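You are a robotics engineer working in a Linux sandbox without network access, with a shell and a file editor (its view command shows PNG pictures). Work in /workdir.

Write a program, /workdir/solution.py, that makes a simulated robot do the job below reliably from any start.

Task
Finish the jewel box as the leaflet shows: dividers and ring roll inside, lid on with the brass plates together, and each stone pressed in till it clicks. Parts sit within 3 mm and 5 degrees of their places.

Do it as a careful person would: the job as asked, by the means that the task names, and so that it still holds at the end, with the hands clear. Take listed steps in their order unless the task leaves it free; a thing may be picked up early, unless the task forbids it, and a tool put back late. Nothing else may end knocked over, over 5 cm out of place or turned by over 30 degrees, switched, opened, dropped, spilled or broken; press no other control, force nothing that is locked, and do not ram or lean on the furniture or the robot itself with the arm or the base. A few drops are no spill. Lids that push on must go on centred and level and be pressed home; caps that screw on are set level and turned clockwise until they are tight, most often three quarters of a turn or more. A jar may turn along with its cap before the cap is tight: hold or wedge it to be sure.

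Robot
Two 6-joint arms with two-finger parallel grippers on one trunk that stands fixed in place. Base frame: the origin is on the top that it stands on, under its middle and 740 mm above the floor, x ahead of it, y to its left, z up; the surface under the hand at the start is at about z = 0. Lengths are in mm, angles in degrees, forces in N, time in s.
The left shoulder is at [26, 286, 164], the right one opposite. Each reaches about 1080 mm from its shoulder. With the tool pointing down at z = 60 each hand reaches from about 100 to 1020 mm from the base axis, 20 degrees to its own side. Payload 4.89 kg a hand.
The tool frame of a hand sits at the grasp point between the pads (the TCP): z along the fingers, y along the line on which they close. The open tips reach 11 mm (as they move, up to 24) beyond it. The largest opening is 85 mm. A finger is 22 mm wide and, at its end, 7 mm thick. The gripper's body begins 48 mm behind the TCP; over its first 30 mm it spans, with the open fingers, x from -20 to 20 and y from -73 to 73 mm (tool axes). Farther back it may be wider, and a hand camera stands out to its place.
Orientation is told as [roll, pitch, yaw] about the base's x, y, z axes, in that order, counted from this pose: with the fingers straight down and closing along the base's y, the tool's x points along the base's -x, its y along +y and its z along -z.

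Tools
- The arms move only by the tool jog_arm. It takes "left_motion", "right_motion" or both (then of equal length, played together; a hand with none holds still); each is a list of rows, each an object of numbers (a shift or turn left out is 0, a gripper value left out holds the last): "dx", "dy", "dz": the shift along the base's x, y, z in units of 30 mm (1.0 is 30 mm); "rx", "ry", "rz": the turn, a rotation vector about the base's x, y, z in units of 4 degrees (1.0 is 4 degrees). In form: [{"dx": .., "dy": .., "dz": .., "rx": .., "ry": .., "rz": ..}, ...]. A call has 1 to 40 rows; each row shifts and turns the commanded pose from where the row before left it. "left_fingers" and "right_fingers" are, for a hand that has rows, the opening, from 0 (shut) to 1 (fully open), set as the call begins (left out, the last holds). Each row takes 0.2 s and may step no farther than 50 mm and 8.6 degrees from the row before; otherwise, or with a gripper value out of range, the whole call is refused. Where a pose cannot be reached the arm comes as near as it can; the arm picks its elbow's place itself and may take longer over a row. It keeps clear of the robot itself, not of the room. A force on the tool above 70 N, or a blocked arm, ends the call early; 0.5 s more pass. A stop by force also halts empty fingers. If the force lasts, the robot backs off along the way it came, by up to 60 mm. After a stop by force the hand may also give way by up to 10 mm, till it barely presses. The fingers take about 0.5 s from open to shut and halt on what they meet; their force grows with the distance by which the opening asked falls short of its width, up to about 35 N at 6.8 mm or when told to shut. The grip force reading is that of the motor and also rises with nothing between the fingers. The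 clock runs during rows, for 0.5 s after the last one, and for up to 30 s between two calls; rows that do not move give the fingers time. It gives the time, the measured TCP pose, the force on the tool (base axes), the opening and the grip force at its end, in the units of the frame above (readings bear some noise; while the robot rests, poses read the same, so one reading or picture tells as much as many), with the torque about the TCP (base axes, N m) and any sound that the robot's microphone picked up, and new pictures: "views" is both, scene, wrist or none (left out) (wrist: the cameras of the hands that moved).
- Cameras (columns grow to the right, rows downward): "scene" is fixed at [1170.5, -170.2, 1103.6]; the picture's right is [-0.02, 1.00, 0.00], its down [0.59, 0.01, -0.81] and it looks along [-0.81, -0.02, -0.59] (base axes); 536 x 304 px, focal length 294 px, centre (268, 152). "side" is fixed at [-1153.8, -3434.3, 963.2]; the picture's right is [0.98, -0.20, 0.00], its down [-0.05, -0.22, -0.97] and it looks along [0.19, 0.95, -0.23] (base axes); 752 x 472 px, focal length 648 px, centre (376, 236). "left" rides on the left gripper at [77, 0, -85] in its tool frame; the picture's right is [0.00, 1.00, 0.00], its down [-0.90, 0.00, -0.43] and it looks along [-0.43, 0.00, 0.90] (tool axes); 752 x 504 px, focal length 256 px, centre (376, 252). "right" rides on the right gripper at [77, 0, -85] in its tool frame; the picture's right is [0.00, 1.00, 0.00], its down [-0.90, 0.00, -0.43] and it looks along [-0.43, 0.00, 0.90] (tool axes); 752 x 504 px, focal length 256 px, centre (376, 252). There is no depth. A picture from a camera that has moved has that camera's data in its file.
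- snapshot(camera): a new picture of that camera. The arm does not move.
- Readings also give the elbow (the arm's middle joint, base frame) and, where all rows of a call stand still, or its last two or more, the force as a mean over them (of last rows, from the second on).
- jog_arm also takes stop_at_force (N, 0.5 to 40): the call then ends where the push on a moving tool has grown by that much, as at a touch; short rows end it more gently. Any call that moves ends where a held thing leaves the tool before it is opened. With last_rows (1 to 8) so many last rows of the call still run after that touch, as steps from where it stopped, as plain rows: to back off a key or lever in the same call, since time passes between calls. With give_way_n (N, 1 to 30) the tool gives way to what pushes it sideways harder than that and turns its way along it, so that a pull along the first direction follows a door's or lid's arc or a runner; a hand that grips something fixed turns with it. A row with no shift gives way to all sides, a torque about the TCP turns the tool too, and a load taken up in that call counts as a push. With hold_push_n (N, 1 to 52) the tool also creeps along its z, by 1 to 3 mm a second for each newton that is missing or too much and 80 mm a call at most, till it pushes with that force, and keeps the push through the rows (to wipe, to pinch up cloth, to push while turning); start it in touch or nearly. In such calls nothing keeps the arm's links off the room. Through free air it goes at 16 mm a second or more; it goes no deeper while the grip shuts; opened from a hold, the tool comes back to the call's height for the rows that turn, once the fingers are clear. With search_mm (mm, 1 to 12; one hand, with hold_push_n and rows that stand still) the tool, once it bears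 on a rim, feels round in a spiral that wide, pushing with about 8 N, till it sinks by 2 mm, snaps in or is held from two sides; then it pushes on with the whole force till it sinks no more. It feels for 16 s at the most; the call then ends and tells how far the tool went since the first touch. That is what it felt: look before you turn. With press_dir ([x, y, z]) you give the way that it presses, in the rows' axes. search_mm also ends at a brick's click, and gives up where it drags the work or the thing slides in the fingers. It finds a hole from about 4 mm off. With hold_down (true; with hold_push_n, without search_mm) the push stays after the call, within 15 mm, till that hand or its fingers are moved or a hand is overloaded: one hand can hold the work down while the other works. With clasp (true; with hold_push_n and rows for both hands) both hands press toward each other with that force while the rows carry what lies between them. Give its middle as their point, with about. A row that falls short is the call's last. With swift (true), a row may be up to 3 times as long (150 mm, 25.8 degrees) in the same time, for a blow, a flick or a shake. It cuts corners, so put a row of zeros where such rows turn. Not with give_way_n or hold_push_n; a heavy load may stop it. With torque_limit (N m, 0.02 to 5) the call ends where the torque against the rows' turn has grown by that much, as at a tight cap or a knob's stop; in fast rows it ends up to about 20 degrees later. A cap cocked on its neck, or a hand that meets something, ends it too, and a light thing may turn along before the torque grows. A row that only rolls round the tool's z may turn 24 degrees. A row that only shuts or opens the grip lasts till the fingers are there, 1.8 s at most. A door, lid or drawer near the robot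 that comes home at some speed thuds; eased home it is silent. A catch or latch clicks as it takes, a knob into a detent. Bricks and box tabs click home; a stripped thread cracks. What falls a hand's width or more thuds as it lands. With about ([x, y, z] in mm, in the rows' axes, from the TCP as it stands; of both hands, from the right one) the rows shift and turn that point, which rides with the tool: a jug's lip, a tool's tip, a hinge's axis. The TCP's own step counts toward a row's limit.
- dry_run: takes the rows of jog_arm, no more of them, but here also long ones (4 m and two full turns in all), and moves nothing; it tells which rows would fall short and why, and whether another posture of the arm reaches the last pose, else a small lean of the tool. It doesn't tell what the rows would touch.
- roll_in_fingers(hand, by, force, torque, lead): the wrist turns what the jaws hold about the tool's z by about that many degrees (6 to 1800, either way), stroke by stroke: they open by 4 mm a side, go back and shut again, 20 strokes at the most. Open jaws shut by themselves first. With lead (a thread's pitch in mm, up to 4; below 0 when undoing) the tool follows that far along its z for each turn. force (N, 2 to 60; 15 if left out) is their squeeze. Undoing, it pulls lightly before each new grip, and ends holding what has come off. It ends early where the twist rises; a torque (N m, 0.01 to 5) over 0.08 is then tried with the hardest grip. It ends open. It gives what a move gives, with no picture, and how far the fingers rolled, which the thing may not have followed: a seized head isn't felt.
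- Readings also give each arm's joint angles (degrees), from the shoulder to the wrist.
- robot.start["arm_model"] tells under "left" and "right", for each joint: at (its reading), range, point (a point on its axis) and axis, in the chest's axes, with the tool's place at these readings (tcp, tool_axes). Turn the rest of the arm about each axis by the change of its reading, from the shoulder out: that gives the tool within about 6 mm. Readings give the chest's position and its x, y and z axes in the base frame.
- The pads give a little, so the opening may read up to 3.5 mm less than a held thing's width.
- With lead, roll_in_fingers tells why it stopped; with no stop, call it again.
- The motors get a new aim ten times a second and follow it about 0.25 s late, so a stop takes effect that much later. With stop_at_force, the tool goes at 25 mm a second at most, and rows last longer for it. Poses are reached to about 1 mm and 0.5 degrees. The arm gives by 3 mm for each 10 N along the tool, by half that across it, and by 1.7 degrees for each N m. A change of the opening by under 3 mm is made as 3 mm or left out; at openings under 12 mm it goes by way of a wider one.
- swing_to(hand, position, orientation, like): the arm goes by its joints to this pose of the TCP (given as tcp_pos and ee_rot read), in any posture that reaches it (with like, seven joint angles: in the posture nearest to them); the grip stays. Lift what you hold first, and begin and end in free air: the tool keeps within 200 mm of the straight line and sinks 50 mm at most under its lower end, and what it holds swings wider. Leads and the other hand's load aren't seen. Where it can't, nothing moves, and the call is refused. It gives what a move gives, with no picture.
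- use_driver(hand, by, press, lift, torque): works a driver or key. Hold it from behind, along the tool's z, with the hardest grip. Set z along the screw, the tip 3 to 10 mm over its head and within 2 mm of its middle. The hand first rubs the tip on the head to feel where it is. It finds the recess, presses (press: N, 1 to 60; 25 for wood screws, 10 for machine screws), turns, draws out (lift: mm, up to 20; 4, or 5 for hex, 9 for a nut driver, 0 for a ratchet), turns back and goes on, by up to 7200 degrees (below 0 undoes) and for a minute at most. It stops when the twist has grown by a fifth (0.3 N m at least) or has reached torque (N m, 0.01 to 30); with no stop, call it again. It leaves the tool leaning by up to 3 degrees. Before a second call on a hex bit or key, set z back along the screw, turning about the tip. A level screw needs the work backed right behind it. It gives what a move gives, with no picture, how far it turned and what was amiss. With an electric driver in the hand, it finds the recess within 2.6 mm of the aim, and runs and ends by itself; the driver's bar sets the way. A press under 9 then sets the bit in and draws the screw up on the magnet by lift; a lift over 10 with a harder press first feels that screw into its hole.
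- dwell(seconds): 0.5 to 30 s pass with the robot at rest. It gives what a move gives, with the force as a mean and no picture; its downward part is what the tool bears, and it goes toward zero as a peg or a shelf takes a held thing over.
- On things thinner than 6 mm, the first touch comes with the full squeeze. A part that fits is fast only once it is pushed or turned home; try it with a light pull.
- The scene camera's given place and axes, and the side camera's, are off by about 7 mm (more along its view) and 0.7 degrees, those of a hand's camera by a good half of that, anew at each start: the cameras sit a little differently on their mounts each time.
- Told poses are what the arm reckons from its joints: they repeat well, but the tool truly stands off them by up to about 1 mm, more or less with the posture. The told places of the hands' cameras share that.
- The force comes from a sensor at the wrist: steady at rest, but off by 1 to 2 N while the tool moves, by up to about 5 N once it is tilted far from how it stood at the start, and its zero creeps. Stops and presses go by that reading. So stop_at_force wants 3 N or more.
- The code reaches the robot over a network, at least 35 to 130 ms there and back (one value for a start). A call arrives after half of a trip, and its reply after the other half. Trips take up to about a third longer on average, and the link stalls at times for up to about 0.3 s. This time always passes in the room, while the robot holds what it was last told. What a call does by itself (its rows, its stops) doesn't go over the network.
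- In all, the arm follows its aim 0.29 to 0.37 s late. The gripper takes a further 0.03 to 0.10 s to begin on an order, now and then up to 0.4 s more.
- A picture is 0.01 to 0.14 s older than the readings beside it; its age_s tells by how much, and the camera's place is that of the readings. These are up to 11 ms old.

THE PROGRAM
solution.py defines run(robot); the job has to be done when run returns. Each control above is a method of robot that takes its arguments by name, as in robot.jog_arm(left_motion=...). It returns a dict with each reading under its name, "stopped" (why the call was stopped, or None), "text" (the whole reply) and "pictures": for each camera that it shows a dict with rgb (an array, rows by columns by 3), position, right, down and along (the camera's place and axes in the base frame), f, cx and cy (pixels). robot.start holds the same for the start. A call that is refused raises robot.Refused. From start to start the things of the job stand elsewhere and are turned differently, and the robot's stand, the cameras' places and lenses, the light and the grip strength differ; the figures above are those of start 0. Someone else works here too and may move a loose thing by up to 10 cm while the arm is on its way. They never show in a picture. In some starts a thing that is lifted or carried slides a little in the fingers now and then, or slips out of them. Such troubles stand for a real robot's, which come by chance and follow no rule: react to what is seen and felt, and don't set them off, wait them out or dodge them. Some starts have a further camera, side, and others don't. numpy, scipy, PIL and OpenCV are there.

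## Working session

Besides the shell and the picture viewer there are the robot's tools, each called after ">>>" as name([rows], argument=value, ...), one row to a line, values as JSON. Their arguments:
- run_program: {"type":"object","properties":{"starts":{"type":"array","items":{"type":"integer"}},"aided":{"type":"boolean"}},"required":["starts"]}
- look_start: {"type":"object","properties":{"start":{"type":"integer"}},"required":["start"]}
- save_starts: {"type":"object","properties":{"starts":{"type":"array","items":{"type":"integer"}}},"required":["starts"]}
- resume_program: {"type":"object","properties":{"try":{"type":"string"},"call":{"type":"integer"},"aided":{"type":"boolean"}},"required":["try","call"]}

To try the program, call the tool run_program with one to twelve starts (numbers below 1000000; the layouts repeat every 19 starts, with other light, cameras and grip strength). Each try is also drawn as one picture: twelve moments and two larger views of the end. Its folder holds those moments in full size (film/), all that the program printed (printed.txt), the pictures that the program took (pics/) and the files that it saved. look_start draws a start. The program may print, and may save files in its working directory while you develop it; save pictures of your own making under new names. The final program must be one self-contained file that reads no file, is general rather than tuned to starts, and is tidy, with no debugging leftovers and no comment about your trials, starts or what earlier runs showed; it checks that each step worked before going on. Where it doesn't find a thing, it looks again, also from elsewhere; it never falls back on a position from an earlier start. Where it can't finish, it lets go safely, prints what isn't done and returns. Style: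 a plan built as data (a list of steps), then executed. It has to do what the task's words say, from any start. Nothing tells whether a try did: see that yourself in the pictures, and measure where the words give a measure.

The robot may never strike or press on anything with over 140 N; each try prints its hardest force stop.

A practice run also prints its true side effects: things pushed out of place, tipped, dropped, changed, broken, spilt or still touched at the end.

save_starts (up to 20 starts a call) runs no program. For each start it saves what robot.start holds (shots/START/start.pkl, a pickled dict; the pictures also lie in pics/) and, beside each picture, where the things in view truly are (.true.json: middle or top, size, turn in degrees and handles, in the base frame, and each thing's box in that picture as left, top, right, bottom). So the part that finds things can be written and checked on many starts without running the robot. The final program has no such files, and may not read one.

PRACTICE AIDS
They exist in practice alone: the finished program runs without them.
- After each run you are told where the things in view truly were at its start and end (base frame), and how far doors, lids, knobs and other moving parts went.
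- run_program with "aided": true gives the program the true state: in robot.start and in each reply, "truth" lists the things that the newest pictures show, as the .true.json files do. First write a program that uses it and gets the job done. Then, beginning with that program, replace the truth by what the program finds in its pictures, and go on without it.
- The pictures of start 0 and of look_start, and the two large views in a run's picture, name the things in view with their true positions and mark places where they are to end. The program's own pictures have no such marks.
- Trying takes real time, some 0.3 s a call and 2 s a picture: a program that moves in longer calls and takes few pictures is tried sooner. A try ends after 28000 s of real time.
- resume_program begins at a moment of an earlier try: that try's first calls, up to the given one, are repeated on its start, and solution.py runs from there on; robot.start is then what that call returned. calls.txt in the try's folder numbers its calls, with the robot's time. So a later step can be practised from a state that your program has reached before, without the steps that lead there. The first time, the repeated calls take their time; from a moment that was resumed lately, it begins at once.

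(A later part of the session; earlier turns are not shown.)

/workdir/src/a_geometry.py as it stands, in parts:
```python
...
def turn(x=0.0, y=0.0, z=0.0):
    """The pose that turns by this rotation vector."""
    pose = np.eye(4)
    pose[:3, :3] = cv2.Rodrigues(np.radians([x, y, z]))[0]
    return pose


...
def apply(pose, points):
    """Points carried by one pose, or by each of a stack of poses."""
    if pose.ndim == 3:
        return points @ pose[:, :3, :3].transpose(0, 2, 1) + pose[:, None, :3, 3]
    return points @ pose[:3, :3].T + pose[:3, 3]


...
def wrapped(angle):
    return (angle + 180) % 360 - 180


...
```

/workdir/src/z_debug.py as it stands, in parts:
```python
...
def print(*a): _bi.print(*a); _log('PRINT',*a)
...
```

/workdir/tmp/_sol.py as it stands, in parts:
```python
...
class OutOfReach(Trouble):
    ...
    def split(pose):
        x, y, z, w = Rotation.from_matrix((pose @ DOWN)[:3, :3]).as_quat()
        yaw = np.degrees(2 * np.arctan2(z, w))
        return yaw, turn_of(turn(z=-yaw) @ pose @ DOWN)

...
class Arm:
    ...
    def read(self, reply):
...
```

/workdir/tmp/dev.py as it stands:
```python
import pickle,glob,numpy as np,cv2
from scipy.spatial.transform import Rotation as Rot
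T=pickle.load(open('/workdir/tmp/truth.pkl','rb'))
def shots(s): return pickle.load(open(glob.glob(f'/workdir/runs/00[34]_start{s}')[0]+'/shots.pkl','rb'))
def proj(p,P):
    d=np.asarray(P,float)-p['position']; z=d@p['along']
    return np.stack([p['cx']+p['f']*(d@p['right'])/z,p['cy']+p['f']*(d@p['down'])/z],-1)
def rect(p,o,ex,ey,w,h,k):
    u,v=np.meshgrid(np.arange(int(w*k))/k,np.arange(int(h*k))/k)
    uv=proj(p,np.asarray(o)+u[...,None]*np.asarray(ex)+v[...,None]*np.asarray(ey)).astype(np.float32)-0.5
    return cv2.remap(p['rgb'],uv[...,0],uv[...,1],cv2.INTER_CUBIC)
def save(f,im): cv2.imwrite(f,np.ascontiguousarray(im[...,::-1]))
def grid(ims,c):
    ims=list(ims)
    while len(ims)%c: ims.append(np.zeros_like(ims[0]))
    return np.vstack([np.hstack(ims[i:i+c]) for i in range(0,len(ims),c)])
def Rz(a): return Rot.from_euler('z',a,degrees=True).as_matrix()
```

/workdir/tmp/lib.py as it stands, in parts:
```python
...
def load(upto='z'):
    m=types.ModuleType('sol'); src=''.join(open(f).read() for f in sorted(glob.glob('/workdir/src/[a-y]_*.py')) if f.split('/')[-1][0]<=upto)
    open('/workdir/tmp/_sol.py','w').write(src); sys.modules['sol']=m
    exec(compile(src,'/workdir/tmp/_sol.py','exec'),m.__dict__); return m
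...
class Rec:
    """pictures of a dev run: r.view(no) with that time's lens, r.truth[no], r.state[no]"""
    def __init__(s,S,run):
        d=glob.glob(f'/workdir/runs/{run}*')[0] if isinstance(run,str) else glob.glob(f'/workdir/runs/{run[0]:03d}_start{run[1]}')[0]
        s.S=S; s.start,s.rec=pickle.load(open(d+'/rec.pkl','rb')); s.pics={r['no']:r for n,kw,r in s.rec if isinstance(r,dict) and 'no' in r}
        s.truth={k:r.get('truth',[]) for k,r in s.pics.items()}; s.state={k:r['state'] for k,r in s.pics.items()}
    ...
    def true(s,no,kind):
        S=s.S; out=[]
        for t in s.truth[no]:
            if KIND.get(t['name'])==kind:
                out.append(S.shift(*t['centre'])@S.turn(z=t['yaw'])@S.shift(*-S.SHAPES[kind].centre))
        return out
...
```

>>> run_program(starts=[316,317,318,322,323,324], aided=true)

```text
start 316: the program ran to its end; ended at 738 s after 528 calls; force stops 0; side effects: none; picture: runs/029_start316/film.png
truly, at the start (base frame, mm): jewel box middle [193.0, 265.0, 21.0], turned 158.0 degrees; short divider middle [395.0, 210.0, 17.0], turned -93.0 degrees; long divider middle [447.0, 208.0, 17.0], turned -93.0 degrees; ring roll middle [173.0, 92.0, 12.0], turned 121.0 degrees; jewel box lid middle [430.0, -320.0, 23.0], turned 109.0 degrees; oval stone middle [417.0, -51.0, 8.0], turned -32.0 degrees; oval stone middle [318.0, 54.0, 8.0], turned -133.0 degrees; round stone middle [215.0, -241.0, 14.0], turned -63.0 degrees; round stone middle [230.0, -21.0, 8.0], turned 46.0 degrees; square stone middle [344.0, 105.0, 7.0], turned 58.0 degrees; square stone middle [274.0, -9.0, 7.0], turned -142.0 degrees; leaflet middle [617.0, 30.0, 133.0], turned -90.0 degrees; divider rack middle [421.0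, 209.0, 6.0], turned -93.0 degrees
truly, at the end (base frame, mm): jewel box middle [194.0, 266.0, 21.0], turned 158.0 degrees; short divider middle [215.0, 258.0, 21.0], turned -111.0 degrees; long divider middle [194.0, 266.0, 21.0], turned 158.0 degrees; ring roll middle [156.0, 255.0, 20.0], turned 161.0 degrees; jewel box lid middle [195.0, 266.0, 58.0], turned 158.0 degrees; oval stone middle [246.0, 245.0, 60.0], turned -23.0 degrees; oval stone middle [144.0, 287.0, 60.0], turned -24.0 degrees; round stone middle [208.0, 226.0, 60.0], turned -14.0 degrees; round stone middle [158.0, 247.0, 60.0], turned 63.0 degrees; square stone middle [182.0, 306.0, 59.0], turned 68.0 degrees; square stone middle [232.0, 286.0, 59.0], turned -112.0 degrees; candle cup middle [355.0, -790.0, 189.0], turned -90.0 degrees; drip pan middle [355.0, -790.0, 170.0], turned -90.0 degrees; purple cone bead middle [355.0, -790.0, 153.0], turned -90.0 degrees; scrap tray middle [415.0, -590.0, 11.0], turned -90.0 degrees; leaflet middle [617.0, -790.0, 133.0], turned -90.0 degrees
short divider: dropped on purpose
long divider: dropped on purpose
ring roll: dropped on purpose
lid: dropped on purpose
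oval: the oval stone has moved
oval: dropped on purpose
oval: the oval stone slipped out of the fingers
round: dropped on purpose
square: dropped on purpose
The box is finished.

start 317: the program ran to its end; ended at 756 s after 560 calls; force stops 0; side effects: none; picture: runs/029_start317/film.png
truly, at the start (base frame, mm): jewel box middle [240.0, 153.0, 21.0], turned 81.0 degrees; short divider middle [314.0, 346.0, 17.0], turned -91.0 degrees; long divider middle [366.0, 344.0, 17.0], turned -91.0 degrees; ring roll middle [355.0, 111.0, 12.0], turned 93.0 degrees; jewel box lid middle [319.0, -146.0, 23.0], turned -87.0 degrees; oval stone middle [35.0, 99.0, 8.0], turned 131.0 degrees; oval stone middle [237.0, 20.0, 8.0], turned 106.0 degrees; leaflet middle [505.0, 106.0, 133.0], turned -88.0 degrees; divider rack middle [340.0, 345.0, 6.0], turned -91.0 degrees
truly, at the end (base frame, mm): jewel box middle [240.0, 153.0, 21.0], turned 81.0 degrees; short divider middle [236.0, 131.0, 21.0], turned 171.0 degrees; long divider middle [240.0, 153.0, 21.0], turned 80.0 degrees; ring roll middle [220.0, 183.0, 20.0], turned 80.0 degrees; jewel box lid middle [241.0, 153.0, 58.0], turned 80.0 degrees; oval stone middle [232.0, 99.0, 60.0], turned -100.0 degrees; oval stone middle [250.0, 208.0, 60.0], turned 81.0 degrees; round stone middle [214.0, 185.0, 60.0], turned 73.0 degrees; round stone middle [205.0, 132.0, 60.0], turned 84.0 degrees; square stone middle [268.0, 122.0, 59.0], turned -99.0 degrees; square stone middle [277.0, 175.0, 59.0], turned 81.0 degrees; divider rack middle [340.0, 345.0, 6.0], turned -92.0 degrees
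short divider: dropped on purpose
long divider: dropped on purpose
ring roll: dropped on purpose
lid: dropped on purpose
oval: dropped on purpose
round: dropped on purpose
square: dropped on purpose
square: the square stone slipped out of the fingers
The box is finished.

start 318: the program ran to its end; ended at 869 s after 609 calls; force stops 1, the hardest at 70 N; side effects: none; picture: runs/029_start318/film.png
truly, at the start (base frame, mm): jewel box middle [355.0, 75.0, 21.0], turned 76.0 degrees; short divider middle [365.0, 235.0, 17.0], turned -54.0 degrees; long divider middle [407.0, 265.0, 17.0], turned -54.0 degrees; ring roll middle [514.0, 279.0, 12.0], turned 14.0 degrees; jewel box lid middle [431.0, -140.0, 23.0], turned -91.0 degrees; oval stone middle [173.0, -351.0, 8.0], turned 163.0 degrees; oval stone middle [314.0, -82.0, 12.0], turned -46.0 degrees; round stone middle [182.0, -6.0, 8.0], turned -179.0 degrees; square stone middle [243.0, -14.0, 7.0], turned 9.0 degrees; leaflet middle [610.0, 20.0, 133.0], turned -90.0 degrees; scrap tray middle [415.0, -590.0, 11.0], turned -90.0 degrees; divider rack middle [386.0, 250.0, 6.0], turned -54.0 degrees; stone board middle [266.0, -178.0, 3.0], turned -90.0 degrees
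truly, at the end (base frame, mm): jewel box middle [356.0, 77.0, 21.0], turned 73.0 degrees; short divider middle [349.0, 56.0, 21.0], turned -16.0 degrees; long divider middle [355.0, 77.0, 21.0], turned 73.0 degrees; ring roll middle [341.0, 107.0, 20.0], turned -106.0 degrees; jewel box lid middle [356.0, 78.0, 58.0], turned 73.0 degrees; oval stone middle [340.0, 25.0, 60.0], turned -107.0 degrees; oval stone middle [372.0, 130.0, 60.0], turned 74.0 degrees; round stone middle [333.0, 113.0, 60.0], turned -179.0 degrees; round stone middle [318.0, 61.0, 60.0], turned 99.0 degrees; square stone middle [395.0, 94.0, 59.0], turned -17.0 degrees; square stone middle [379.0, 42.0, 59.0], turned 73.0 degrees
short divider: dropped on purpose
long divider: dropped on purpose
ring roll: the ring roll has moved
ring roll: dropped on purpose
ring roll: the fingers missed the ring roll
lid: dropped on purpose
oval: dropped on purpose
oval: the fingers missed the oval stone
round: dropped on purpose
square: dropped on purpose
The box is finished.

start 322: the program ran to its end; ended at 813 s after 595 calls; force stops 0; side effects: none; picture: runs/029_start322/film.png
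truly, at the start (base frame, mm): jewel box middle [334.0, -52.0, 21.0], turned 89.0 degrees; short divider middle [365.0, 139.0, 17.0], turned -74.0 degrees; long divider middle [415.0, 153.0, 17.0], turned -74.0 degrees; ring roll middle [106.0, -88.0, 12.0], turned 65.0 degrees; jewel box lid middle [423.0, -348.0, 23.0], turned -82.0 degrees; oval stone middle [286.0, 115.0, 8.0], turned 173.0 degrees; oval stone middle [297.0, -461.0, 8.0], turned 30.0 degrees; round stone middle [222.0, -33.0, 8.0], turned 27.0 degrees; round stone middle [377.0, -180.0, 8.0], turned -114.0 degrees; square stone middle [234.0, -119.0, 7.0], turned 148.0 degrees; leaflet middle [610.0, -79.0, 133.0], turned -89.0 degrees; scrap tray middle [415.0, -690.0, 11.0], turned -90.0 degrees; divider rack middle [390.0, 146.0, 6.0], turned -74.0 degrees; cracked bead middle [285.0, -730.0, 15.0], turned -90.0 degrees; candle cup middle [355.0, -890.0, 189.0], turned -90.0 degrees; drip pan middle [355.0, -890.0, 170.0], turned -90.0 degrees
truly, at the end (base frame, mm): jewel box middle [333.0, -46.0, 21.0], turned 90.0 degrees; short divider middle [333.0, -68.0, 21.0], turned 0.0 degrees; long divider middle [333.0, -46.0, 21.0], turned 89.0 degrees; ring roll middle [308.0, -20.0, 20.0], turned 90.0 degrees; jewel box lid middle [333.0, -45.0, 58.0], turned 90.0 degrees; oval stone middle [333.0, 10.0, 60.0], turned 88.0 degrees; oval stone middle [332.0, -100.0, 60.0], turned 88.0 degrees; round stone middle [301.0, -18.0, 60.0], turned 4.0 degrees; round stone middle [300.0, -72.0, 60.0], turned -91.0 degrees; square stone middle [364.0, -72.0, 59.0], turned 179.0 degrees; square stone middle [365.0, -18.0, 59.0], turned -90.0 degrees
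short divider: dropped on purpose
long divider: dropped on purpose
ring roll: dropped on purpose
lid: dropped on purpose
lid: the lid has slid in the fingers
lid: the lid has moved
oval: dropped on purpose
round: dropped on purpose
square: dropped on purpose
The box is finished.

start 323: the program ran to its end; ended at 822 s after 571 calls; force stops 0; side effects: none; picture: runs/029_start323/film.png
truly, at the start (base frame, mm): jewel box middle [365.0, 87.0, 21.0], turned -160.0 degrees; short divider middle [394.0, 314.0, 17.0], turned -106.0 degrees; long divider middle [444.0, 300.0, 17.0], turned -106.0 degrees; ring roll middle [194.0, 144.0, 12.0], turned 101.0 degrees; jewel box lid middle [435.0, -199.0, 23.0], turned -92.0 degrees; oval stone middle [413.0, -333.0, 8.0], turned -126.0 degrees; round stone middle [339.0, -211.0, 11.0], turned 97.0 degrees; round stone middle [359.0, -338.0, 8.0], turned 150.0 degrees; square stone middle [331.0, -34.0, 7.0], turned 4.0 degrees; leaflet middle [611.0, 0.0, 133.0], turned -88.0 degrees; divider rack middle [419.0, 307.0, 6.0], turned -106.0 degrees; scrap tray middle [415.0, -590.0, 11.0], turned -90.0 degrees
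truly, at the end (base frame, mm): jewel box middle [364.0, 87.0, 21.0], turned -162.0 degrees; short divider middle [385.0, 93.0, 21.0], turned 108.0 degrees; long divider middle [364.0, 86.0, 21.0], turned -162.0 degrees; jewel box lid middle [363.0, 86.0, 58.0], turned -162.0 degrees; oval stone middle [311.0, 69.0, 60.0], turned -162.0 degrees; round stone middle [348.0, 48.0, 60.0], turned 137.0 degrees; square stone middle [328.0, 108.0, 59.0], turned 19.0 degrees; candle cup middle [355.0, -790.0, 189.0], turned -90.0 degrees; drip pan middle [355.0, -790.0, 170.0], turned -90.0 degrees; purple cone bead middle [355.0, -790.0, 153.0], turned -90.0 degrees; scrap tray middle [415.0, -590.0, 11.0], turned -90.0 degrees; leaflet middle [617.0, -790.0, 133.0], turned -90.0 degrees; cracked bead middle [285.0, -630.0, 15.0], turned -90.0 degrees; candlestick foot middle [355.0, -790.0, 88.0], turned -90.0 degrees
short divider: dropped on purpose
long divider: dropped on purpose
ring roll: dropped on purpose
lid: the fingers missed the lid
lid: dropped on purpose
oval: dropped on purpose
round: dropped on purpose
square: dropped on purpose
The box is finished.

start 324: the program ran to its end; ended at 1129 s after 783 calls; force stops 0; side effects: none; picture: runs/029_start324/film.png
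truly, at the start (base frame, mm): jewel box middle [293.0, 8.0, 21.0], turned 170.0 degrees; short divider middle [304.0, 227.0, 17.0], turned -121.0 degrees; long divider middle [349.0, 201.0, 17.0], turned -121.0 degrees; ring roll middle [256.0, -126.0, 12.0], turned -64.0 degrees; jewel box lid middle [407.0, -260.0, 23.0], turned -92.0 degrees; oval stone middle [390.0, -426.0, 8.0], turned 83.0 degrees; oval stone middle [149.0, -177.0, 8.0], turned -174.0 degrees; round stone middle [159.0, -262.0, 8.0], turned 56.0 degrees; round stone middle [198.0, 110.0, 8.0], turned 116.0 degrees; square stone middle [245.0, -450.0, 7.0], turned -19.0 degrees; square stone middle [212.0, -168.0, 7.0], turned -1.0 degrees; leaflet middle [606.0, -76.0, 133.0], turned -88.0 degrees; divider rack middle [327.0, 214.0, 6.0], turned -121.0 degrees
truly, at the end (base frame, mm): jewel box middle [291.0, 8.0, 21.0], turned 171.0 degrees; short divider middle [313.0, 5.0, 21.0], turned -99.0 degrees; long divider middle [291.0, 9.0, 21.0], turned 171.0 degrees; ring roll middle [261.0, -11.0, 20.0], turned -10.0 degrees; jewel box lid middle [290.0, 9.0, 58.0], turned 171.0 degrees; oval stone middle [344.0, 0.0, 60.0], turned 169.0 degrees; oval stone middle [236.0, 17.0, 60.0], turned 171.0 degrees; round stone middle [259.0, -19.0, 60.0], turned 79.0 degrees; round stone middle [312.0, -27.0, 60.0], turned 138.0 degrees; square stone middle [322.0, 36.0, 59.0], turned 81.0 degrees; square stone middle [268.0, 44.0, 59.0], turned -9.0 degrees; scrap tray middle [415.0, -690.0, 11.0], turned -90.0 degrees; candle cup middle [355.0, -890.0, 189.0], turned -90.0 degrees; drip pan middle [355.0, -890.0, 170.0], turned -90.0 degrees; purple cone bead middle [355.0, -890.0, 153.0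], turned -90.0 degrees; cracked bead middle [285.0, -730.0, 15.0], turned -90.0 degrees
short divider: dropped on purpose
long divider: dropped on purpose
long divider: the fingers met something at the long divider
ring roll: dropped on purpose
lid: dropped on purpose
lid: the lid has slid in the fingers
lid: the lid has slid in the fingers
lid: the lid has slid in the fingers
oval: dropped on purpose
round: dropped on purpose
square: dropped on purpose
square: the square stone slipped out of the fingers
The box is finished.
```

```bash
cd /workdir/tmp; python chk.py 029; grep -n "70 N\|above\|blocked" ../runs/029_start318/log.txt | cut -c1-300; grep END ../runs/029_start*/log.txt
```

```text
start316 short:0.5,1 long:0.0,0 ring:4.6,3! lid:0.0,0 oval:0.4,1/0.4,2 round:0.2,0/0.6,0 square:0.2,1
start317 short:0.6,0 long:0.0,1 ring:0.6,1 lid:1.0,1 oval:0.7,1/1.6,0 round:1.4,0/1.1,0 square:1.2,0
start318 short:0.6,1 long:1.0,0 ring:2.9,1 lid:1.0,0 oval:0.6,0/0.4,1 round:0.9,0/0.7,0 square:0.7,0
start322 short:0.0,0 long:0.0,1 ring:0.5,0 lid:1.4,0 oval:1.0,2/1.4,1 round:1.4,0/1.4,0 square:1.4,0
start323 short:0.2,0 long:0.0,0 ring:0.5,0 lid:1.0,0 oval:0.7,0/0.3,2 round:0.3,0/1.1,0 square:0.4,1
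start324 short:0.5,0 long:1.0,0 ring:1.8,1 lid:1.0,0 oval:1.5,2/0.8,0 round:1.4,0/0.7,0 square:1.3,0
153:[266 p52 t386]    jog {'hold_push_n': 4, 'press_dir': [0, 0, -1]} [354.7, 77.4, 86.4] F [-0.7, -0.4, -1.8] w 19.9 stopped in row 38 (left hand): the force on the tool passed its limit at 70 N (the readings are from after the stop); the commanded pose is now the measured one  
../runs/029_start316/log.txt:[528 p91 t738] END cpu 50 wall 751 MB 358
../runs/029_start317/log.txt:[560 p95 t756] END cpu 54 wall 741 MB 359
../runs/029_start318/log.txt:[609 p110 t869] END cpu 63 wall 850 MB 356
../runs/029_start322/log.txt:[595 p97 t813] END cpu 49 wall 819 MB 353
../runs/029_start323/log.txt:[571 p99 t822] END cpu 57 wall 815 MB 353
../runs/029_start324/log.txt:[783 p134 t1129] END cpu 66 wall 972 MB 352
```

```bash
cd /workdir/tmp; grep -n "ring roll\|lid" ../runs/029_start316/log.txt | grep -v "find\|dry" | cut -c1-190 | sed -n 2,40p; echo; sed -n 138,166p ../runs/029_start318/log.txt | cut -c1-200
```

```text
9:[27 p8 t43] settle lid v4 [   0.5  1238.31] [430.5, -319.2, 23.0] y109.1 T0.0 ERR [0.5, 0.8, 0.0] y0.1 trueT0
58:[73 p14 t99] has_slid short divider  w5.9 held: [213.1, 257.3, 68.9] y68.9 T0.3 ERR [0.1, 1.3, -0.1] y-0.1 trueT1
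84:[121 p23 t166] has_slid long divider  w5.9 held: [192.7, 265.6, 69.5] y158.6 T0.1 ERR [0.7, 0.6, 0.5] y-0.4 trueT1
92:[147 p29 t217] settle ring roll v1 [   0.7  1226.58] [173.5, 92.3, 12.0] y121.2 T0.0 ERR [0.5, 0.3, -0.0] y0.2 trueT0
93:[150 p30 t219] settle ring roll v2 [   0.68 2033.21] [173.5, 92.4, 12.0] y121.2 T0.0 ERR [0.5, 0.4, -0.0] y0.2 trueT0
94:[152 p30 t219] choose_move ring roll right cost 4 final True open 54 tooltilt 0
95:[154 p31 t222] refit ring roll 0.62 [173.6, 92.0, 12.0] y121.3 T0.0 ERR [0.6, -0.0, -0.0] y0.3 trueT0
97:[167 p31 t240] SABOTAGE ring roll [173. 104.  77.] 3 10
98:[168 p31 t242] PRINT ring roll: dropped on purpose
100:[174 p33 t246] settle ring roll v1 [   0.71 1258.63] [171.2, 102.8, 12.0] y125.2 T0.0 ERR [0.2, -0.2, -0.0] y0.2 trueT0
101:[177 p34 t249] settle ring roll v2 [   0.62 2224.75] [171.2, 102.7, 12.0] y125.2 T0.0 ERR [0.2, -0.3, -0.0] y0.2 trueT0
102:[179 p34 t249] choose_move ring roll right cost 4 final True open 54 tooltilt 0
103:[181 p35 t252] refit ring roll 0.56 [171.1, 102.7, 12.0] y125.4 T0.0 ERR [0.1, -0.3, -0.0] y0.4 trueT0
105:[192 p36 t267] has_slid ring roll  w36.0 held: [160.1, 251.1, 68.5] y158.9 T0.3 ERR [0.1, 0.1, 0.5] y0.9 trueT1
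109:[199 p37 t276] refit ring roll 0.61 [160.7, 251.6, 22.0] y159.9 T0.5 ERR [0.7, -0.4, 2.0] y-0.1 trueT0
110:[199 p37 t276] sits ring roll True [1.9 1.1]
111:[199 p37 t276] perform ring roll True ==========
112:[202 p38 t281] settle lid v1 [   0.77 3581.15] [431.1, -319.3, 23.0] y109.5 T0.0 ERR [1.1, 0.7, -0.0] y0.5 trueT0
113:[204 p38 t281] choose_move lid right cost 1 final True open 38 tooltilt 0
114:[206 p39 t286] refit lid 0.73 [431.0, -319.3, 23.0] y109.5 T0.1 ERR [1.0, 0.7, -0.0] y0.5 trueT0
116:[213 p39 t298] SABOTAGE lid [ 367. -120.   96.] 11 29
117:[214 p39 t300] PRINT lid: dropped on purpose
119:[220 p41 t304] settle lid v1 [   0.75 3634.56] [364.4, -119.7, 23.0] y123.7 T0.0 ERR [0.4, 0.3, -0.0] y0.7 trueT0
120:[222 p41 t304] choose_move lid right cost 0 final True open 38 tooltilt 0
121:[224 p42 t307] refit lid 0.74 [364.4, -119.6, 23.0] y123.7 T0.1 ERR [0.4, 0.4, -0.0] y0.7 trueT0
123:[230 p43 t318] has_slid lid  w20.5 held: [230.6, 281.9, 90.1] y159.2 T0.4 ERR [0.6, 0.9, 0.1] y0.2 trueT0
127:[246 p45 t340] refit lid 0.64 [194.8, 265.8, 58.0] y158.7 T0.1 ERR [0.8, 0.8, -0.0] y0.7 trueT0
128:[246 p45 t340] sits lid True [0. 0.]
129:[246 p45 t340] perform lid True ==========
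165:[344 p63 t474] has_slid oval  w22.0 held: [144.0, 285.9, 92.9] y158.7 T0.3 ERR [1.0, 0.9, 0.9] y2.7 trueT0
166:[344 p63 t474] refit lid 0.61 [195.3, 266.4, 58.2] y158.7 T0.0 ERR [1.3, 1.4, 0.2] y0.7 trueT0
168:[344 p63 t474] refit lid 0.64 [195.1, 266.4, 58.3] y158.7 T0.0 ERR [1.1, 1.4, 0.3] y0.7 trueT0
169:[344 p63 t474] refit lid 0.39 [191.1, 268.0, 58.2] y158.7 T0.0 ERR [-2.9, 3.0, 0.2] y0.7 trueT0
170:[344 p63 t474] refit lid 0.33 [192.7, 260.4, 58.4] y158.7 T0.0 ERR [-1.3, -4.6, 0.4] y0.7 trueT0
171:[344 p63 t474] refit lid 0.36 [199.0, 264.9, 58.2] y158.7 T0.0 ERR [5.0, -0.1, 0.2] y0.7 trueT0
172:[344 p63 t474] refit lid 0.24 [197.4, 272.3, 58.3] y158.7 T0.0 ERR [3.4, 7.3, 0.3] y0.7 trueT0
173:[344 p63 t474] refit lid 0.62 [195.3, 266.5, 58.1] y158.7 T0.0 ERR [1.3, 1.5, 0.1] y0.7 trueT0
174:[344 p63 t474] refit lid 0.38 [191.3, 268.2, 58.0] y158.7 T0.0 ERR [-2.7, 3.2, -0.0] y0.7 trueT0
175:[344 p63 t474] refit lid 0.3 [193.4, 261.6, 58.1] y158.7 T0.0 ERR [-0.6, -3.4, 0.1] y0.7 trueT0

[225 p46 t317] PRINT lid: dropped on purpose
[228 p47 t319] find lid v1 True [453.6, 2.8, 23.0] y76.7 T0.0 ERR [3.6, -1.2, -15.0] y0.7 trueT22
[231 p48 t322] settle lid v1 [   0.73 4576.77] [450.6, 3.2, 37.2] y75.4 T21.7 ERR [0.6, -0.8, -0.8] y-0.6 trueT22
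[233 p48 t322] choose_move lid left cost 201 final False open 38 tooltilt 22
[235 p49 t326] refit lid 0.72 [450.7, 3.3, 37.2] y75.5 T21.7 ERR [0.7, -0.7, -0.8] y-0.5 trueT22
[236 p49 t330]    jog {'stop_at_force': 8} [460.8, 0.5, 63.2] F [-0.6, -0.4, 0.7] w 37.9   
[243 p49 t345]    jog {'stop_at_force': 4} [460.0, -315.4, 50.7] F [-0.1, -0.4, -1.7] w 20.4 stopped in row 19 (left hand): TOUCH  
[245 p49 t348] set_down tooltilt 0
[248 p50 t351] settle lid v1 [   0.84 3561.25] [460.8, -315.1, 23.0] y59.2 T0.0 ERR [0.8, -0.1, -0.0] y0.2 trueT0
[250 p50 t351] choose_move lid left cost 0 final True open 38 tooltilt 0
[252 p51 t356] refit lid 0.74 [460.7, -315.2, 23.0] y59.2 T0.2 ERR [0.7, -0.2, -0.0] y0.2 trueT0
[253 p51 t360]    jog {'stop_at_force': 8} [460.4, -315.0, 51.1] F [0.0, -0.3, 0.3] w 37.9   
[258 p52 t367] has_slid lid  w19.9 held: [416.5, 75.6, 91.1] y75.7 T0.2 ERR [0.5, -0.4, 1.1] y-0.3 trueT1
[258 p52 t367] refit box 0.73 [355.6, 75.7, 21.0] y75.5 T0.0 ERR [0.6, -0.3, -0.0] y-0.5 trueT0
[265 p52 t378]    jog {'stop_at_force': 5} [355.3, 75.8, 91.6] F [0.0, -0.2, -2.0] w 19.9 stopped in row 8 (left hand): TOUCH  
[266 p52 t386]    jog {'hold_push_n': 4, 'press_dir': [0, 0, -1]} [354.7, 77.4, 86.4] F [-0.7, -0.4, -1.8] w 19.9 stopped in row 38 (left hand): the force on the tool passed its limit at 70 N (the rea
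[267 p52 t388]    jog {'stop_at_force': 5} [355.3, 77.4, 82.7] F [0.4, -0.5, -2.4] w 19.9 stopped in row 5 (left hand): TOUCH  
[268 p52 t390]    jog {'stop_at_force': 18} [355.4, 77.3, 82.6] F [1.0, 0.0, -2.2] w 19.9 stopped in row 7 (left hand): TOUCH  
[276 p54 t399] refit lid 0.69 [355.5, 77.2, 57.9] y73.4 T0.2 ERR [0.5, 0.2, -0.1] y0.4 trueT0
[276 p54 t399] sits lid True [0. 0.]
[276 p54 t399] perform lid True ==========
[279 p55 t402] settle oval v1 [ 0.86 40.42] [313.9, -83.9, 11.7] y136.3 T175.7 ERR [-0.1, -1.9, -0.3] y2.3 trueT20
[282 p56 t405] settle oval v2 [  0.83 454.38] [314.1, -82.9, 12.9] y133.8 T13.3 ERR [0.1, -0.9, 0.9] y-0.2 trueT20
[284 p56 t405] choose_move oval left cost 226 final False open 40 tooltilt 13
[286 p57 t412] refit oval 0.69 [314.1, -82.9, 12.8] y133.8 T13.3 ERR [0.1, -0.9, 0.8] y-0.2 trueT20
[289 p57 t417]    jog {'stop_at_force': 8} [313.1, -80.2, 32.4] F [-0.2, 1.0, 0.6] w 40.3   
[293 p57 t422] SABOTAGE oval [361. -86.  70.] 4 8
[294 p57 t424] PRINT oval: dropped on purpose
[297 p58 t426] find oval v1 True [325.3, -63.0, 8.4] y141.3 T0.0 ERR [-0.7, -0.0, 0.4] y1.3 trueT180
```

```bash
cd /workdir/tmp; sed -n 105,129p ../runs/029_start316/log.txt | cut -c1-200; cat > t_x.py <<'EOF'
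from lib import *
S=load(); 
def rel(r,kinds=('ring roll',)):
    prev=None
    for no in r.truth:
        tt={t['name']:t for t in r.truth[no]}
        if 'ring roll' in tt and 'jewel box' in tt and tt['ring roll']['centre'][2] in (19,20,21):
            b=r.true(no,'box')[0]; c=S.apply(np.linalg.inv(b),np.array(tt['ring roll']['centre'],float))
            s=(c.round().tolist(),round(S.wrapped(2*(tt['ring roll']['yaw']-tt['jewel box']['yaw']))/2))
            if s!=prev: print('  p',no,*s,end=';')
            prev=s
    print()
for st in (316,318,324,317): print(st,end=''); rel(Rec(S,(29,st)))
r=Rec(S,(29,316))
for n,kw,rep in r.rec[244:]:
    if isinstance(rep,dict) and (rep.get('heard') ): print(round(rep['t']),rep['heard'],end=' | ')
EOF
OMP_NUM_THREADS=1 python t_x.py; grep -n "SABOT\|PRINT\|perform" ../runs/029_start316/log.txt | cut -c1-100 | tail -22
```

```text
[192 p36 t267] has_slid ring roll  w36.0 held: [160.1, 251.1, 68.5] y158.9 T0.3 ERR [0.1, 0.1, 0.5] y0.9 trueT1
[192 p36 t267] refit box 0.71 [193.4, 265.3, 21.2] y158.8 T0.0 ERR [0.4, 0.3, 0.2] y-0.2 trueT0
[194 p36 t272]    jog {'stop_at_force': 5} [159.6, 251.8, 66.8] F [-0.3, 0.9, 0.1] w 36.0   
[199 p37 t276] refit box 0.76 [193.8, 265.5, 21.3] y158.9 T0.0 ERR [0.8, 0.5, 0.3] y-0.1 trueT0
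[199 p37 t276] refit ring roll 0.61 [160.7, 251.6, 22.0] y159.9 T0.5 ERR [0.7, -0.4, 2.0] y-0.1 trueT0
[199 p37 t276] sits ring roll True [1.9 1.1]
[199 p37 t276] perform ring roll True ==========
[202 p38 t281] settle lid v1 [   0.77 3581.15] [431.1, -319.3, 23.0] y109.5 T0.0 ERR [1.1, 0.7, -0.0] y0.5 trueT0
[204 p38 t281] choose_move lid right cost 1 final True open 38 tooltilt 0
[206 p39 t286] refit lid 0.73 [431.0, -319.3, 23.0] y109.5 T0.1 ERR [1.0, 0.7, -0.0] y0.5 trueT0
[208 p39 t291]    jog {'stop_at_force': 8} [430.6, -320.8, 50.8] F [-0.2, 0.8, 0.8] w 37.5   
[213 p39 t298] SABOTAGE lid [ 367. -120.   96.] 11 29
[214 p39 t300] PRINT lid: dropped on purpose
[217 p40 t302] find lid v1 True [364.2, -120.3, 23.0] y124.3 T0.0 ERR [0.2, -0.3, 0.0] y1.3 trueT0
[220 p41 t304] settle lid v1 [   0.75 3634.56] [364.4, -119.7, 23.0] y123.7 T0.0 ERR [0.4, 0.3, -0.0] y0.7 trueT0
[222 p41 t304] choose_move lid right cost 0 final True open 38 tooltilt 0
[224 p42 t307] refit lid 0.74 [364.4, -119.6, 23.0] y123.7 T0.1 ERR [0.4, 0.4, -0.0] y0.7 trueT0
[225 p42 t310]    jog {'stop_at_force': 8} [364.7, -119.7, 50.5] F [-0.6, 1.0, -0.1] w 38.4   
[230 p43 t318] has_slid lid  w20.5 held: [230.6, 281.9, 90.1] y159.2 T0.4 ERR [0.6, 0.9, 0.1] y0.2 trueT0
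[230 p43 t318] refit box 0.73 [193.7, 265.3, 21.3] y159.0 T0.0 ERR [0.7, 0.3, 0.3] y-0.0 trueT0
[237 p43 t329]    jog {'stop_at_force': 5} [194.0, 265.3, 83.2] F [-0.3, 1.0, -2.1] w 20.5 stopped in row 12 (right hand): TOUCH  
[238 p43 t331]    jog {'stop_at_force': 18} [194.0, 265.4, 83.1] F [-0.3, 1.2, -2.0] w 20.5 stopped in row 8 (right hand): TOUCH  
[246 p45 t340] refit lid 0.64 [194.8, 265.8, 58.0] y158.7 T0.1 ERR [0.8, 0.8, -0.0] y0.7 trueT0
[246 p45 t340] sits lid True [0. 0.]
[246 p45 t340] perform lid True ==========
316  p 37 [26.0, 24.0, 20.0] 1;  p 44 [31.0, 24.0, 20.0] 3;
318  p 44 [27.0, 24.0, 20.0] -1;  p 53 [25.0, 22.0, 20.0] 1;  p 99 [24.0, 23.0, 20.0] 1;
324  p 43 [27.0, 24.0, 20.0] 0;  p 62 [27.0, 25.0, 20.0] 0;  p 75 [28.0, 23.0, 20.0] -1;  p 83 [27.0, 24.0, 20.0] -1;  p 107 [27.0, 23.0, 20.0] -1;  p 128 [28.0, 23.0, 20.0] -1;
317  p 34 [27.0, 24.0, 20.0] -1;
486 snap | 517 snap | 569 snap | 629 snap | 694 snap | 728 snap | 90:[128 p24 t179] perform long divider True ==========
97:[167 p31 t240] SABOTAGE ring roll [173. 104.  77.] 3 10
98:[168 p31 t242] PRINT ring roll: dropped on purpose
111:[199 p37 t276] perform ring roll True ==========
116:[213 p39 t298] SABOTAGE lid [ 367. -120.   96.] 11 29
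117:[214 p39 t300] PRINT lid: dropped on purpose
129:[246 p45 t340] perform lid True ==========
135:[256 p48 t350] PRINT oval: the oval stone has moved
141:[272 p51 t371] SABOTAGE oval [192. 198.  82.] 15 21
142:[273 p51 t372] PRINT oval: dropped on purpose
150:[293 p55 t402] PRINT oval: the oval stone slipped out of the fingers
180:[352 p63 t489] perform oval True ==========
201:[375 p67 t520] perform oval True ==========
207:[390 p70 t537] SABOTAGE round [206.  70.  68.] 6 14
208:[391 p70 t538] PRINT round: dropped on purpose
231:[418 p75 t572] perform round True ==========
241:[452 p79 t632] perform round True ==========
248:[470 p82 t661] SABOTAGE square [344. 106.  25.] 0 14
249:[471 p82 t663] PRINT square: dropped on purpose
260:[499 p87 t697] perform square True ==========
270:[526 p91 t732] perform square True ==========
271:[528 p91 t738] PRINT The box is finished.
```

```bash
cd /workdir/tmp; cat > t_x.py <<'EOF'
from lib import *
import os
S=load('d'); 
r=Rec(S,(29,316))
for no in range(36,50):
    print(no,[(t['name'][:9],t['centre'],t['yaw'],t['tilt']) for t in r.truth[no] if t['name'] in('ring roll','jewel box')])
for d in sorted(glob.glob('/workdir/runs/02[0-9]_start*')):
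    if not os.path.exists(d+'/rec.pkl'): continue
    st,rec=pickle.load(open(d+'/rec.pkl','rb')); L=[]
    for n,kw,rep in rec:
        if isinstance(rep,dict) and 'no' in rep:
            tt={t['name']:t for t in rep.get('truth',[])}
            if 'ring roll' in tt and 'jewel box' in tt and tt['ring roll']['centre'][2] in (19,20,21):
                b=tt['jewel box']; c=S.apply(S.turn(z=-b['yaw']),np.array(tt['ring roll']['centre'],float)-b['centre']); 
                if np.linalg.norm(c[:2]-(26.5,25))<12: L.append(c[:2])
    if len(L)>3: print(os.path.basename(d)[1:].replace('start',''),L[0].round().tolist(),np.mean(L[2:],0).round(1).tolist(),end=' | ')
EOF
OMP_NUM_THREADS=1 python t_x.py
```

```text
36 [('jewel box', [193.0, 265.0, 21.0], 159.0, 0), ('ring roll', [160.0, 251.0, 68.0], 158.0, 1)]
37 [('jewel box', [193.0, 265.0, 21.0], 159.0, 0), ('ring roll', [160.0, 252.0, 20.0], 160.0, 0)]
38 [('jewel box', [193.0, 265.0, 21.0], 159.0, 0), ('ring roll', [160.0, 252.0, 20.0], 160.0, 0)]
39 [('jewel box', [193.0, 265.0, 21.0], 159.0, 0), ('ring roll', [160.0, 252.0, 20.0], 160.0, 0)]
40 [('jewel box', [193.0, 265.0, 21.0], 159.0, 0), ('ring roll', [160.0, 252.0, 20.0], 160.0, 0)]
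41 [('jewel box', [193.0, 265.0, 21.0], 159.0, 0), ('ring roll', [160.0, 252.0, 20.0], 160.0, 0)]
42 [('jewel box', [193.0, 265.0, 21.0], 159.0, 0), ('ring roll', [160.0, 252.0, 20.0], 160.0, 0)]
43 [('jewel box', [193.0, 265.0, 21.0], 159.0, 0), ('ring roll', [160.0, 252.0, 20.0], 160.0, 0)]
44 [('jewel box', [194.0, 266.0, 21.0], 158.0, 0), ('ring roll', [156.0, 255.0, 20.0], 161.0, 0)]
45 [('jewel box', [194.0, 266.0, 21.0], 158.0, 0), ('ring roll', [156.0, 255.0, 20.0], 161.0, 0)]
46 [('jewel box', [194.0, 266.0, 21.0], 158.0, 0), ('ring roll', [156.0, 255.0, 20.0], 161.0, 0)]
47 [('jewel box', [194.0, 266.0, 21.0], 158.0, 0), ('ring roll', [156.0, 255.0, 20.0], 161.0, 0)]
48 [('jewel box', [194.0, 266.0, 21.0], 158.0, 0), ('ring roll', [156.0, 255.0, 20.0], 161.0, 0)]
49 [('jewel box', [194.0, 266.0, 21.0], 158.0, 0), ('ring roll', [156.0, 255.0, 20.0], 161.0, 0)]
21_0 [27.0, 24.0] [26.9, 24.3] | 21_3 [27.0, 25.0] [27.6, 24.4] | 22_7 [26.0, 25.0] [26.8, 24.7] | 24_0 [27.0, 25.0] [27.2, 26.0] | 24_16 [25.0, 26.0] [25.6, 25.3] | 25_0 [28.0, 26.0] [27.0, 26.4] | 26_300 [28.0, 24.0] [27.9, 24.8] | 26_302 [26.0, 25.0] [26.8, 25.2] | 26_303 [28.0, 25.0] [26.6, 25.5] | 26_304 [27.0, 24.0] [26.5, 24.1] | 26_305 [28.0, 25.0] [27.4, 25.1] | 26_306 [26.0, 25.0] [25.9, 25.2] | 26_307 [26.0, 25.0] [26.3, 25.2] | 26_308 [27.0, 25.0] [26.9, 25.0] | 26_309 [26.0, 25.0] [25.9, 25.4] | 27_310 [28.0, 24.0] [27.7, 24.4] | 27_311 [27.0, 26.0] [27.1, 25.6] | 27_312 [27.0, 26.0] [26.6, 25.5] | 27_313 [28.0, 26.0] [28.3, 25.7] | 27_320 [27.0, 25.0] [26.5, 24.8] | 28_314 [27.0, 25.0] [26.2, 24.9] | 28_315 [26.0, 25.0] [26.2, 24.8] | 28_321 [27.0, 24.0] [26.7, 24.7] | 29_316 [26.0, 24.0] [30.6, 24.4] | 29_317 [27.0, 24.0] [26.5, 24.4] | 29_318 [27.0, 24.0] [24.8, 22.6] | 29_322 [27.0, 25.0]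 [26.4, 25.0] | 29_323 [26.0, 26.0] [26.2, 25.7] | 29_324 [27.0, 24.0] [27.2, 24.1] | 
```

```bash
cd /workdir/tmp; cat > t_x.py <<'EOF'
from lib import *
S=load('d'); 
def show(run,a,b,side):
    r=Rec(S,run); k=0
    for n,kw,rep in r.rec:
        if not isinstance(rep,dict): continue
        k+=1
        if a<=k<=b and n!='dry_run':
            m=kw.get(side+'_motion',[]); tot=np.round([sum(x.get(c,0) for x in m)*s for c,s in zip(('dx','dy','dz','rx','ry','rz'),(30,30,30,4,4,4))],1)
            print(k,n,len(m),tot,{q:v for q,v in kw.items() if 'motion' not in q},round(rep['t'],1),rep.get(side+'_tcp_pos'),rep.get(side+'_ee_rot'),'F',rep.get(side+'_wrist_force'),'M',rep.get(side+'_moment'),rep.get(side+'_width'),rep.get('heard',''),(rep['stopped'] or '')[:260])
show((29,316),230,244,'right'); print(); show((29,318),258,271,'left')
EOF
OMP_NUM_THREADS=1 python t_x.py
```

```text
Traceback (most recent call last):
  File "/workdir/tmp/t_x.py", line 11, in <module>
    show((29,316),230,244,'right'); print(); show((29,318),258,271,'left')
    ~~~~^^^^^^^^^^^^^^^^^^^^^^^^^^
  File "/workdir/tmp/t_x.py", line 10, in show
    print(k,n,len(m),tot,{q:v for q,v in kw.items() if 'motion' not in q},round(rep['t'],1),rep.get(side+'_tcp_pos'),rep.get(side+'_ee_rot'),'F',rep.get(side+'_wrist_force'),'M',rep.get(side+'_moment'),rep.get(side+'_width'),rep.get('heard',''),(rep['stopped'] or '')[:260])
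                                                                                ~~~^^^^^
KeyError: 't'
```

```bash
cd /workdir/tmp; sed -i "s/round(rep\['t'\],1)/rep.get('t')/" t_x.py; OMP_NUM_THREADS=1 python t_x.py
```

```text
230 snapshot 0 [0 0 0 0 0 0] {'camera': 'right'} None None None F None M None None  
232 jog_arm 5 [-36.2 -16.6   0.6  -0.    0.3  -0.2] {} 320.8 [193.8, 264.5, 118.5] [0.1, 0.2, 24.2] F [-0.4, 0.6, -2.0] M [-0.08, -0.05, 0.0] 20.5  
233 jog_arm 4 [  0.2   0.7 -18.7  -0.   -0.2  -0.2] {} 322.2 [194.0, 265.5, 99.1] [0.1, 0.2, 23.7] F [-0.2, 0.9, -2.1] M [-0.11, -0.03, 0.01] 20.5  
234 jog_arm 3 [ 0.  -0.3  0.7 -0.  -0.2  0.3] {} 323.6 [193.9, 265.4, 100.1] [-0.1, -0.3, 23.7] F [-0.6, 0.7, -1.9] M [-0.08, -0.07, -0.01] 20.5  
235 jog_arm 3 [ 0.1 -0.2 -0.3 -0.   0.3  0.3] {} 324.9 [194.0, 265.3, 100.4] [-0.1, -0.3, 24.2] F [-0.2, 0.6, -2.2] M [-0.07, -0.03, 0.01] 20.5  
236 jog_arm 3 [ 0.  -0.1 -0.6 -0.   0.3 -0.2] {} 326.2 [193.9, 264.5, 99.6] [0.1, 0.2, 24.2] F [-0.5, 0.9, -2.1] M [-0.12, -0.07, -0.01] 20.5  
237 jog_arm 12 [  0.    0.  -20.8   0.    0.    0. ] {'stop_at_force': 5} 329.1 [194.0, 265.3, 83.2] [-0.1, 0.1, 24.0] F [-0.3, 1.0, -2.1] M [-0.03, -0.08, 0.01] 20.5  stopped in row 12 (right hand): the force on the tool changed by as much as was asked; the commanded pose now lies on the row's line, as far along as the tool got
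238 jog_arm 15 [  0.   0. -20.   0.   0.   0.] {'stop_at_force': 18} 331.3 [194.0, 265.4, 83.1] [-0.1, 0.1, 24.0] F [-0.3, 1.2, -2.0] M [-0.09, -0.06, -0.05] 20.5  stopped in row 8 (right hand): the force on the tool changed by as much as was asked; the commanded pose now lies on the row's line, as far along as the tool got
239 jog_arm 3 [0. 0. 0. 0. 0. 0.] {'right_fingers': 0.34705882352941175} 332.8 [194.0, 265.4, 83.1] [-0.1, 0.1, 24.0] F [-0.5, 0.6, -0.3] M [-0.07, -0.06, 0.0] 29.4  
240 jog_arm 5 [ 0.   0.  39.7  0.   0.   0. ] {} 334.5 [194.2, 264.9, 123.4] [-0.1, 0.1, 24.0] F [-0.5, 0.6, -0.5] M [-0.08, -0.06, -0.01] 29.4  
242 jog_arm 4 [32.9  9.4 48.5  0.1 -0.1 -9. ] {'right_fingers': 1.0} 336.1 [227.2, 273.9, 171.2] [0.2, 0.4, 14.8] F [-0.9, -0.1, -0.6] M [0.0, -0.13, -0.01] 84.9  
243 snapshot 0 [0 0 0 0 0 0] {'camera': 'right'} None None None F None M None None  

258 snapshot 0 [0 0 0 0 0 0] {'camera': 'left'} None None None F None M None None  
260 jog_arm 5 [-60.5  -0.5  -0.7  -0.1  -0.2  -0.3] {} 369.8 [355.5, 75.5, 118.1] [0.1, 0.1, 0.3] F [0.0, -0.3, -2.2] M [0.04, 0.01, 0.02] 19.9  
261 jog_arm 4 [ -0.3   0.3 -18.   -0.1  -0.1   0.2] {} 371.4 [355.7, 76.1, 99.8] [0.1, 0.1, 0.8] F [0.0, -0.2, -1.8] M [0.01, 0.01, 0.03] 19.9  
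262 jog_arm 3 [-0.5 -0.3  0.3 -0.1 -0.1 -0.3] {} 372.7 [354.7, 76.1, 100.4] [-0.4, 0.1, 0.3] F [0.0, -0.1, -1.5] M [0.02, 0.01, 0.03] 19.9  
263 jog_arm 3 [ 0.5 -0.3 -0.3  0.4 -0.1  0.2] {} 374.1 [354.5, 76.0, 100.0] [0.2, -0.4, 0.8] F [0.2, -0.1, -1.6] M [0.01, 0.04, 0.04] 19.9  
264 jog_arm 3 [ 0.7 -0.2  0.1 -0.2  0.4 -0.3] {} 375.4 [355.7, 76.1, 100.2] [0.1, 0.1, 0.3] F [-0.1, -0.5, -1.5] M [0.05, -0.01, 0.02] 19.9  
265 jog_arm 12 [  0.    0.  -21.1   0.    0.    0. ] {'stop_at_force': 5} 377.6 [355.3, 75.8, 91.6] [0.1, 0.1, 0.3] F [0.0, -0.2, -2.0] M [0.01, 0.01, 0.03] 19.9  stopped in row 8 (left hand): the force on the tool changed by as much as was asked; the commanded pose now lies on the row's line, as far along as the tool got
266 jog_arm 38 [-0. -0.  0.  0. -0. -0.] {'hold_push_n': 4, 'press_dir': [0, 0, -1]} 386.3 [354.7, 77.4, 86.4] [0.6, 0.3, 0.6] F [-0.7, -0.4, -1.8] M [-0.01, -0.06, 0.03] 19.9  stopped in row 38 (left hand): the force on the tool passed its limit at 70 N (the readings are from after the stop); the commanded pose is now the measured one
267 jog_arm 5 [ 0.   0.  -7.3  0.   0.   0. ] {'stop_at_force': 5} 388.1 [355.3, 77.4, 82.7] [0.4, 0.2, 0.7] F [0.4, -0.5, -2.4] M [0.07, -0.01, 0.06] 19.9  stopped in row 5 (left hand): the force on the tool changed by as much as was asked; the commanded pose now lies on the row's line, as far along as the tool got
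268 jog_arm 15 [  0.   0. -20.   0.   0.   0.] {'stop_at_force': 18} 390.1 [355.4, 77.3, 82.6] [0.4, 0.2, 0.7] F [1.0, 0.0, -2.2] M [-0.05, 0.06, 0.05] 19.9  stopped in row 7 (left hand): the force on the tool changed by as much as was asked; the commanded pose now lies on the row's line, as far along as the tool got
269 jog_arm 3 [0. 0. 0. 0. 0. 0.] {'left_fingers': 0.33999999999999997} 391.7 [355.4, 77.3, 82.6] [0.4, 0.2, 0.7] F [0.3, -0.2, -0.2] M [0.02, 0.06, 0.01] 29.3  
270 jog_arm 5 [ 0.   0.  40.5  0.   0.   0. ] {} 393.4 [355.3, 77.5, 123.1] [0.4, 0.2, 0.7] F [0.1, -0.4, -0.6] M [0.04, 0.03, 0.01] 29.3  
```

```bash
cd /workdir/tmp; sed -n 130,137p ../runs/029_start316/log.txt | cut -c1-170; cat > t_x.py <<'EOF'
from lib import *
S=load('d'); 
r=Rec(S,(29,316))
for no in (45,46,47,48,49): print(no,[(t['centre'],t['yaw']) for t in r.truth[no] if t['name'] in('oval stone',)])
import os
# jolts: how far the box moved while the lid was seated, and whether there was a wiggle
for d in sorted(glob.glob('/workdir/runs/02[0-9]_start*')):
    if not os.path.exists(d+'/rec.pkl'): continue
    log=open(d+'/log.txt').read().split('\n'); i=[k for k,l in enumerate(log) if 'sits lid' in l]
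    if not i: continue
    j=max(k for k,l in enumerate(log[:i[0]]) if 'has_slid lid' in l)
    seq=''.join('W' if 'hold_push' in l else 'f' if "': 5}" in l else 'P' if 'jog' in l else '' for l in log[j:i[0]])
    print(os.path.basename(d)[1:].replace('start',''),seq,'70N'*any('70 N' in l for l in log[j:i[0]]),end=' | ')
EOF
OMP_NUM_THREADS=1 python t_x.py; grep -l "70 N" ../runs/*/log.txt; cat ../runs/029_start316/calls.txt | sed -n 228,242p | cut -c1-200
```

```text
[249 p46 t343] settle oval v1 [ 0.95 35.36] [318.8, 54.0, 8.4] y47.7 T0.0 ERR [0.8, -0.0, 0.4] y0.7 trueT0
[252 p47 t345] find oval v1 True [307.5, -9.0, 8.4] y53.0 T0.0 ERR [0.5, 1.0, 0.4] y2.0 trueT0
[252 p47 t345] settle oval v2 [  0.15 109.39] [309.4, -12.5, 8.4] y60.0 T180.0 ERR [2.4, -2.5, 0.4] y9.0 trueT0
[254 p47 t345] choose_move oval right cost 400 final False open 50 tooltilt 60
[256 p48 t350] refit oval 0.17 [309.8, -12.0, 8.4] y59.9 T180.0 ERR [2.8, -2.0, 0.4] y8.9 trueT0
[256 p48 t350] PRINT oval: the oval stone has moved
[259 p49 t353] settle oval v1 [ 0.92 21.97] [307.9, -9.7, 8.4] y51.6 T0.0 ERR [0.9, 0.3, 0.4] y0.6 trueT0
[262 p50 t355] settle oval v2 [  0.71 726.1 ] [307.9, -9.5, 8.4] y50.2 T0.0 ERR [0.9, 0.5, 0.4] y-0.8 trueT0
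45 [([417.0, -51.0, 8.0], -32.0), ([318.0, 54.0, 8.0], -133.0)]
46 [([417.0, -51.0, 8.0], -32.0), ([318.0, 54.0, 8.0], -133.0)]
47 [([417.0, -51.0, 8.0], -32.0), ([307.0, -10.0, 8.0], -129.0)]
48 [([417.0, -51.0, 8.0], -32.0), ([307.0, -10.0, 8.0], -129.0)]
49 [([417.0, -51.0, 8.0], -32.0), ([307.0, -10.0, 8.0], -129.0)]
20_100 fWfP  | 20_101 fP  | 20_102 fP  | 20_103 fP  | 20_104 fWfP  | 20_105 fP  | 20_109 fP  | 21_0 fP  | 21_3 fP  | 22_7 fP  | 24_0 fP  | 24_16 fP  | 26_300 fP  | 26_302 fP  | 26_303 fP  | 26_304 fP  | 26_305 fP  | 26_306 fP  | 26_307 fP  | 26_308 fP  | 26_309 fP  | 27_310 fP  | 27_311 fP  | 27_312 fP  | 27_313 fP  | 27_320 fP  | 28_314 fWfP  | 28_315 fP  | 28_321 fP  | 29_316 fP  | 29_317 fP  | 29_318 fWfP 70N | 29_322 fP  | 29_323 fWfP  | 29_324 PPfP  | ../runs/012_start4/log.txt
../runs/013_start9/log.txt
../runs/029_start318/log.txt
228 313.5 s dry_run
229 318.4 s jog_arm
230 318.5 s snapshot
231 319.1 s dry_run
232 320.8 s jog_arm
233 322.2 s jog_arm
234 323.6 s jog_arm
235 324.9 s jog_arm
236 326.2 s jog_arm
237 329.1 s jog_arm
238 331.3 s jog_arm
239 332.8 s jog_arm
240 334.5 s jog_arm
241 334.6 s dry_run
242 336.1 s jog_arm
```

```bash
cd /workdir/tmp; cat > mk_replay.py <<'EOF'
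"""mk_replay.py RUN START FROM TO: a solution.py that repeats recorded calls and prints the roll's truth after each"""
import sys,pickle
run,start,a,b=map(int,sys.argv[1:5])
st,rec=pickle.load(open(f'/workdir/runs/{run:03d}_start{start}/rec.pkl','rb'))
calls=[(n,kw) for n,kw,rep in rec if isinstance(rep,dict)][a:b]
open('/workdir/solution.py','w').write(f'''
CALLS={calls!r}
def run(robot):
    def show(tag):
        t=robot.snapshot(camera={sys.argv[5]!r}).get("truth",[])
        print(tag,[(x["name"][:11],x["centre"],x["yaw"],x["tilt"]) for x in t if x["name"] in("ring roll","jewel box","jewel box lid")])
    show("start")
    for k,(n,kw) in enumerate(CALLS):
        getattr(robot,n)(**kw)
        if n=="jog_arm": show({a}+1+k)
''')
EOF
python mk_replay.py 29 316 231 242 right
```

```text
(no output)
```

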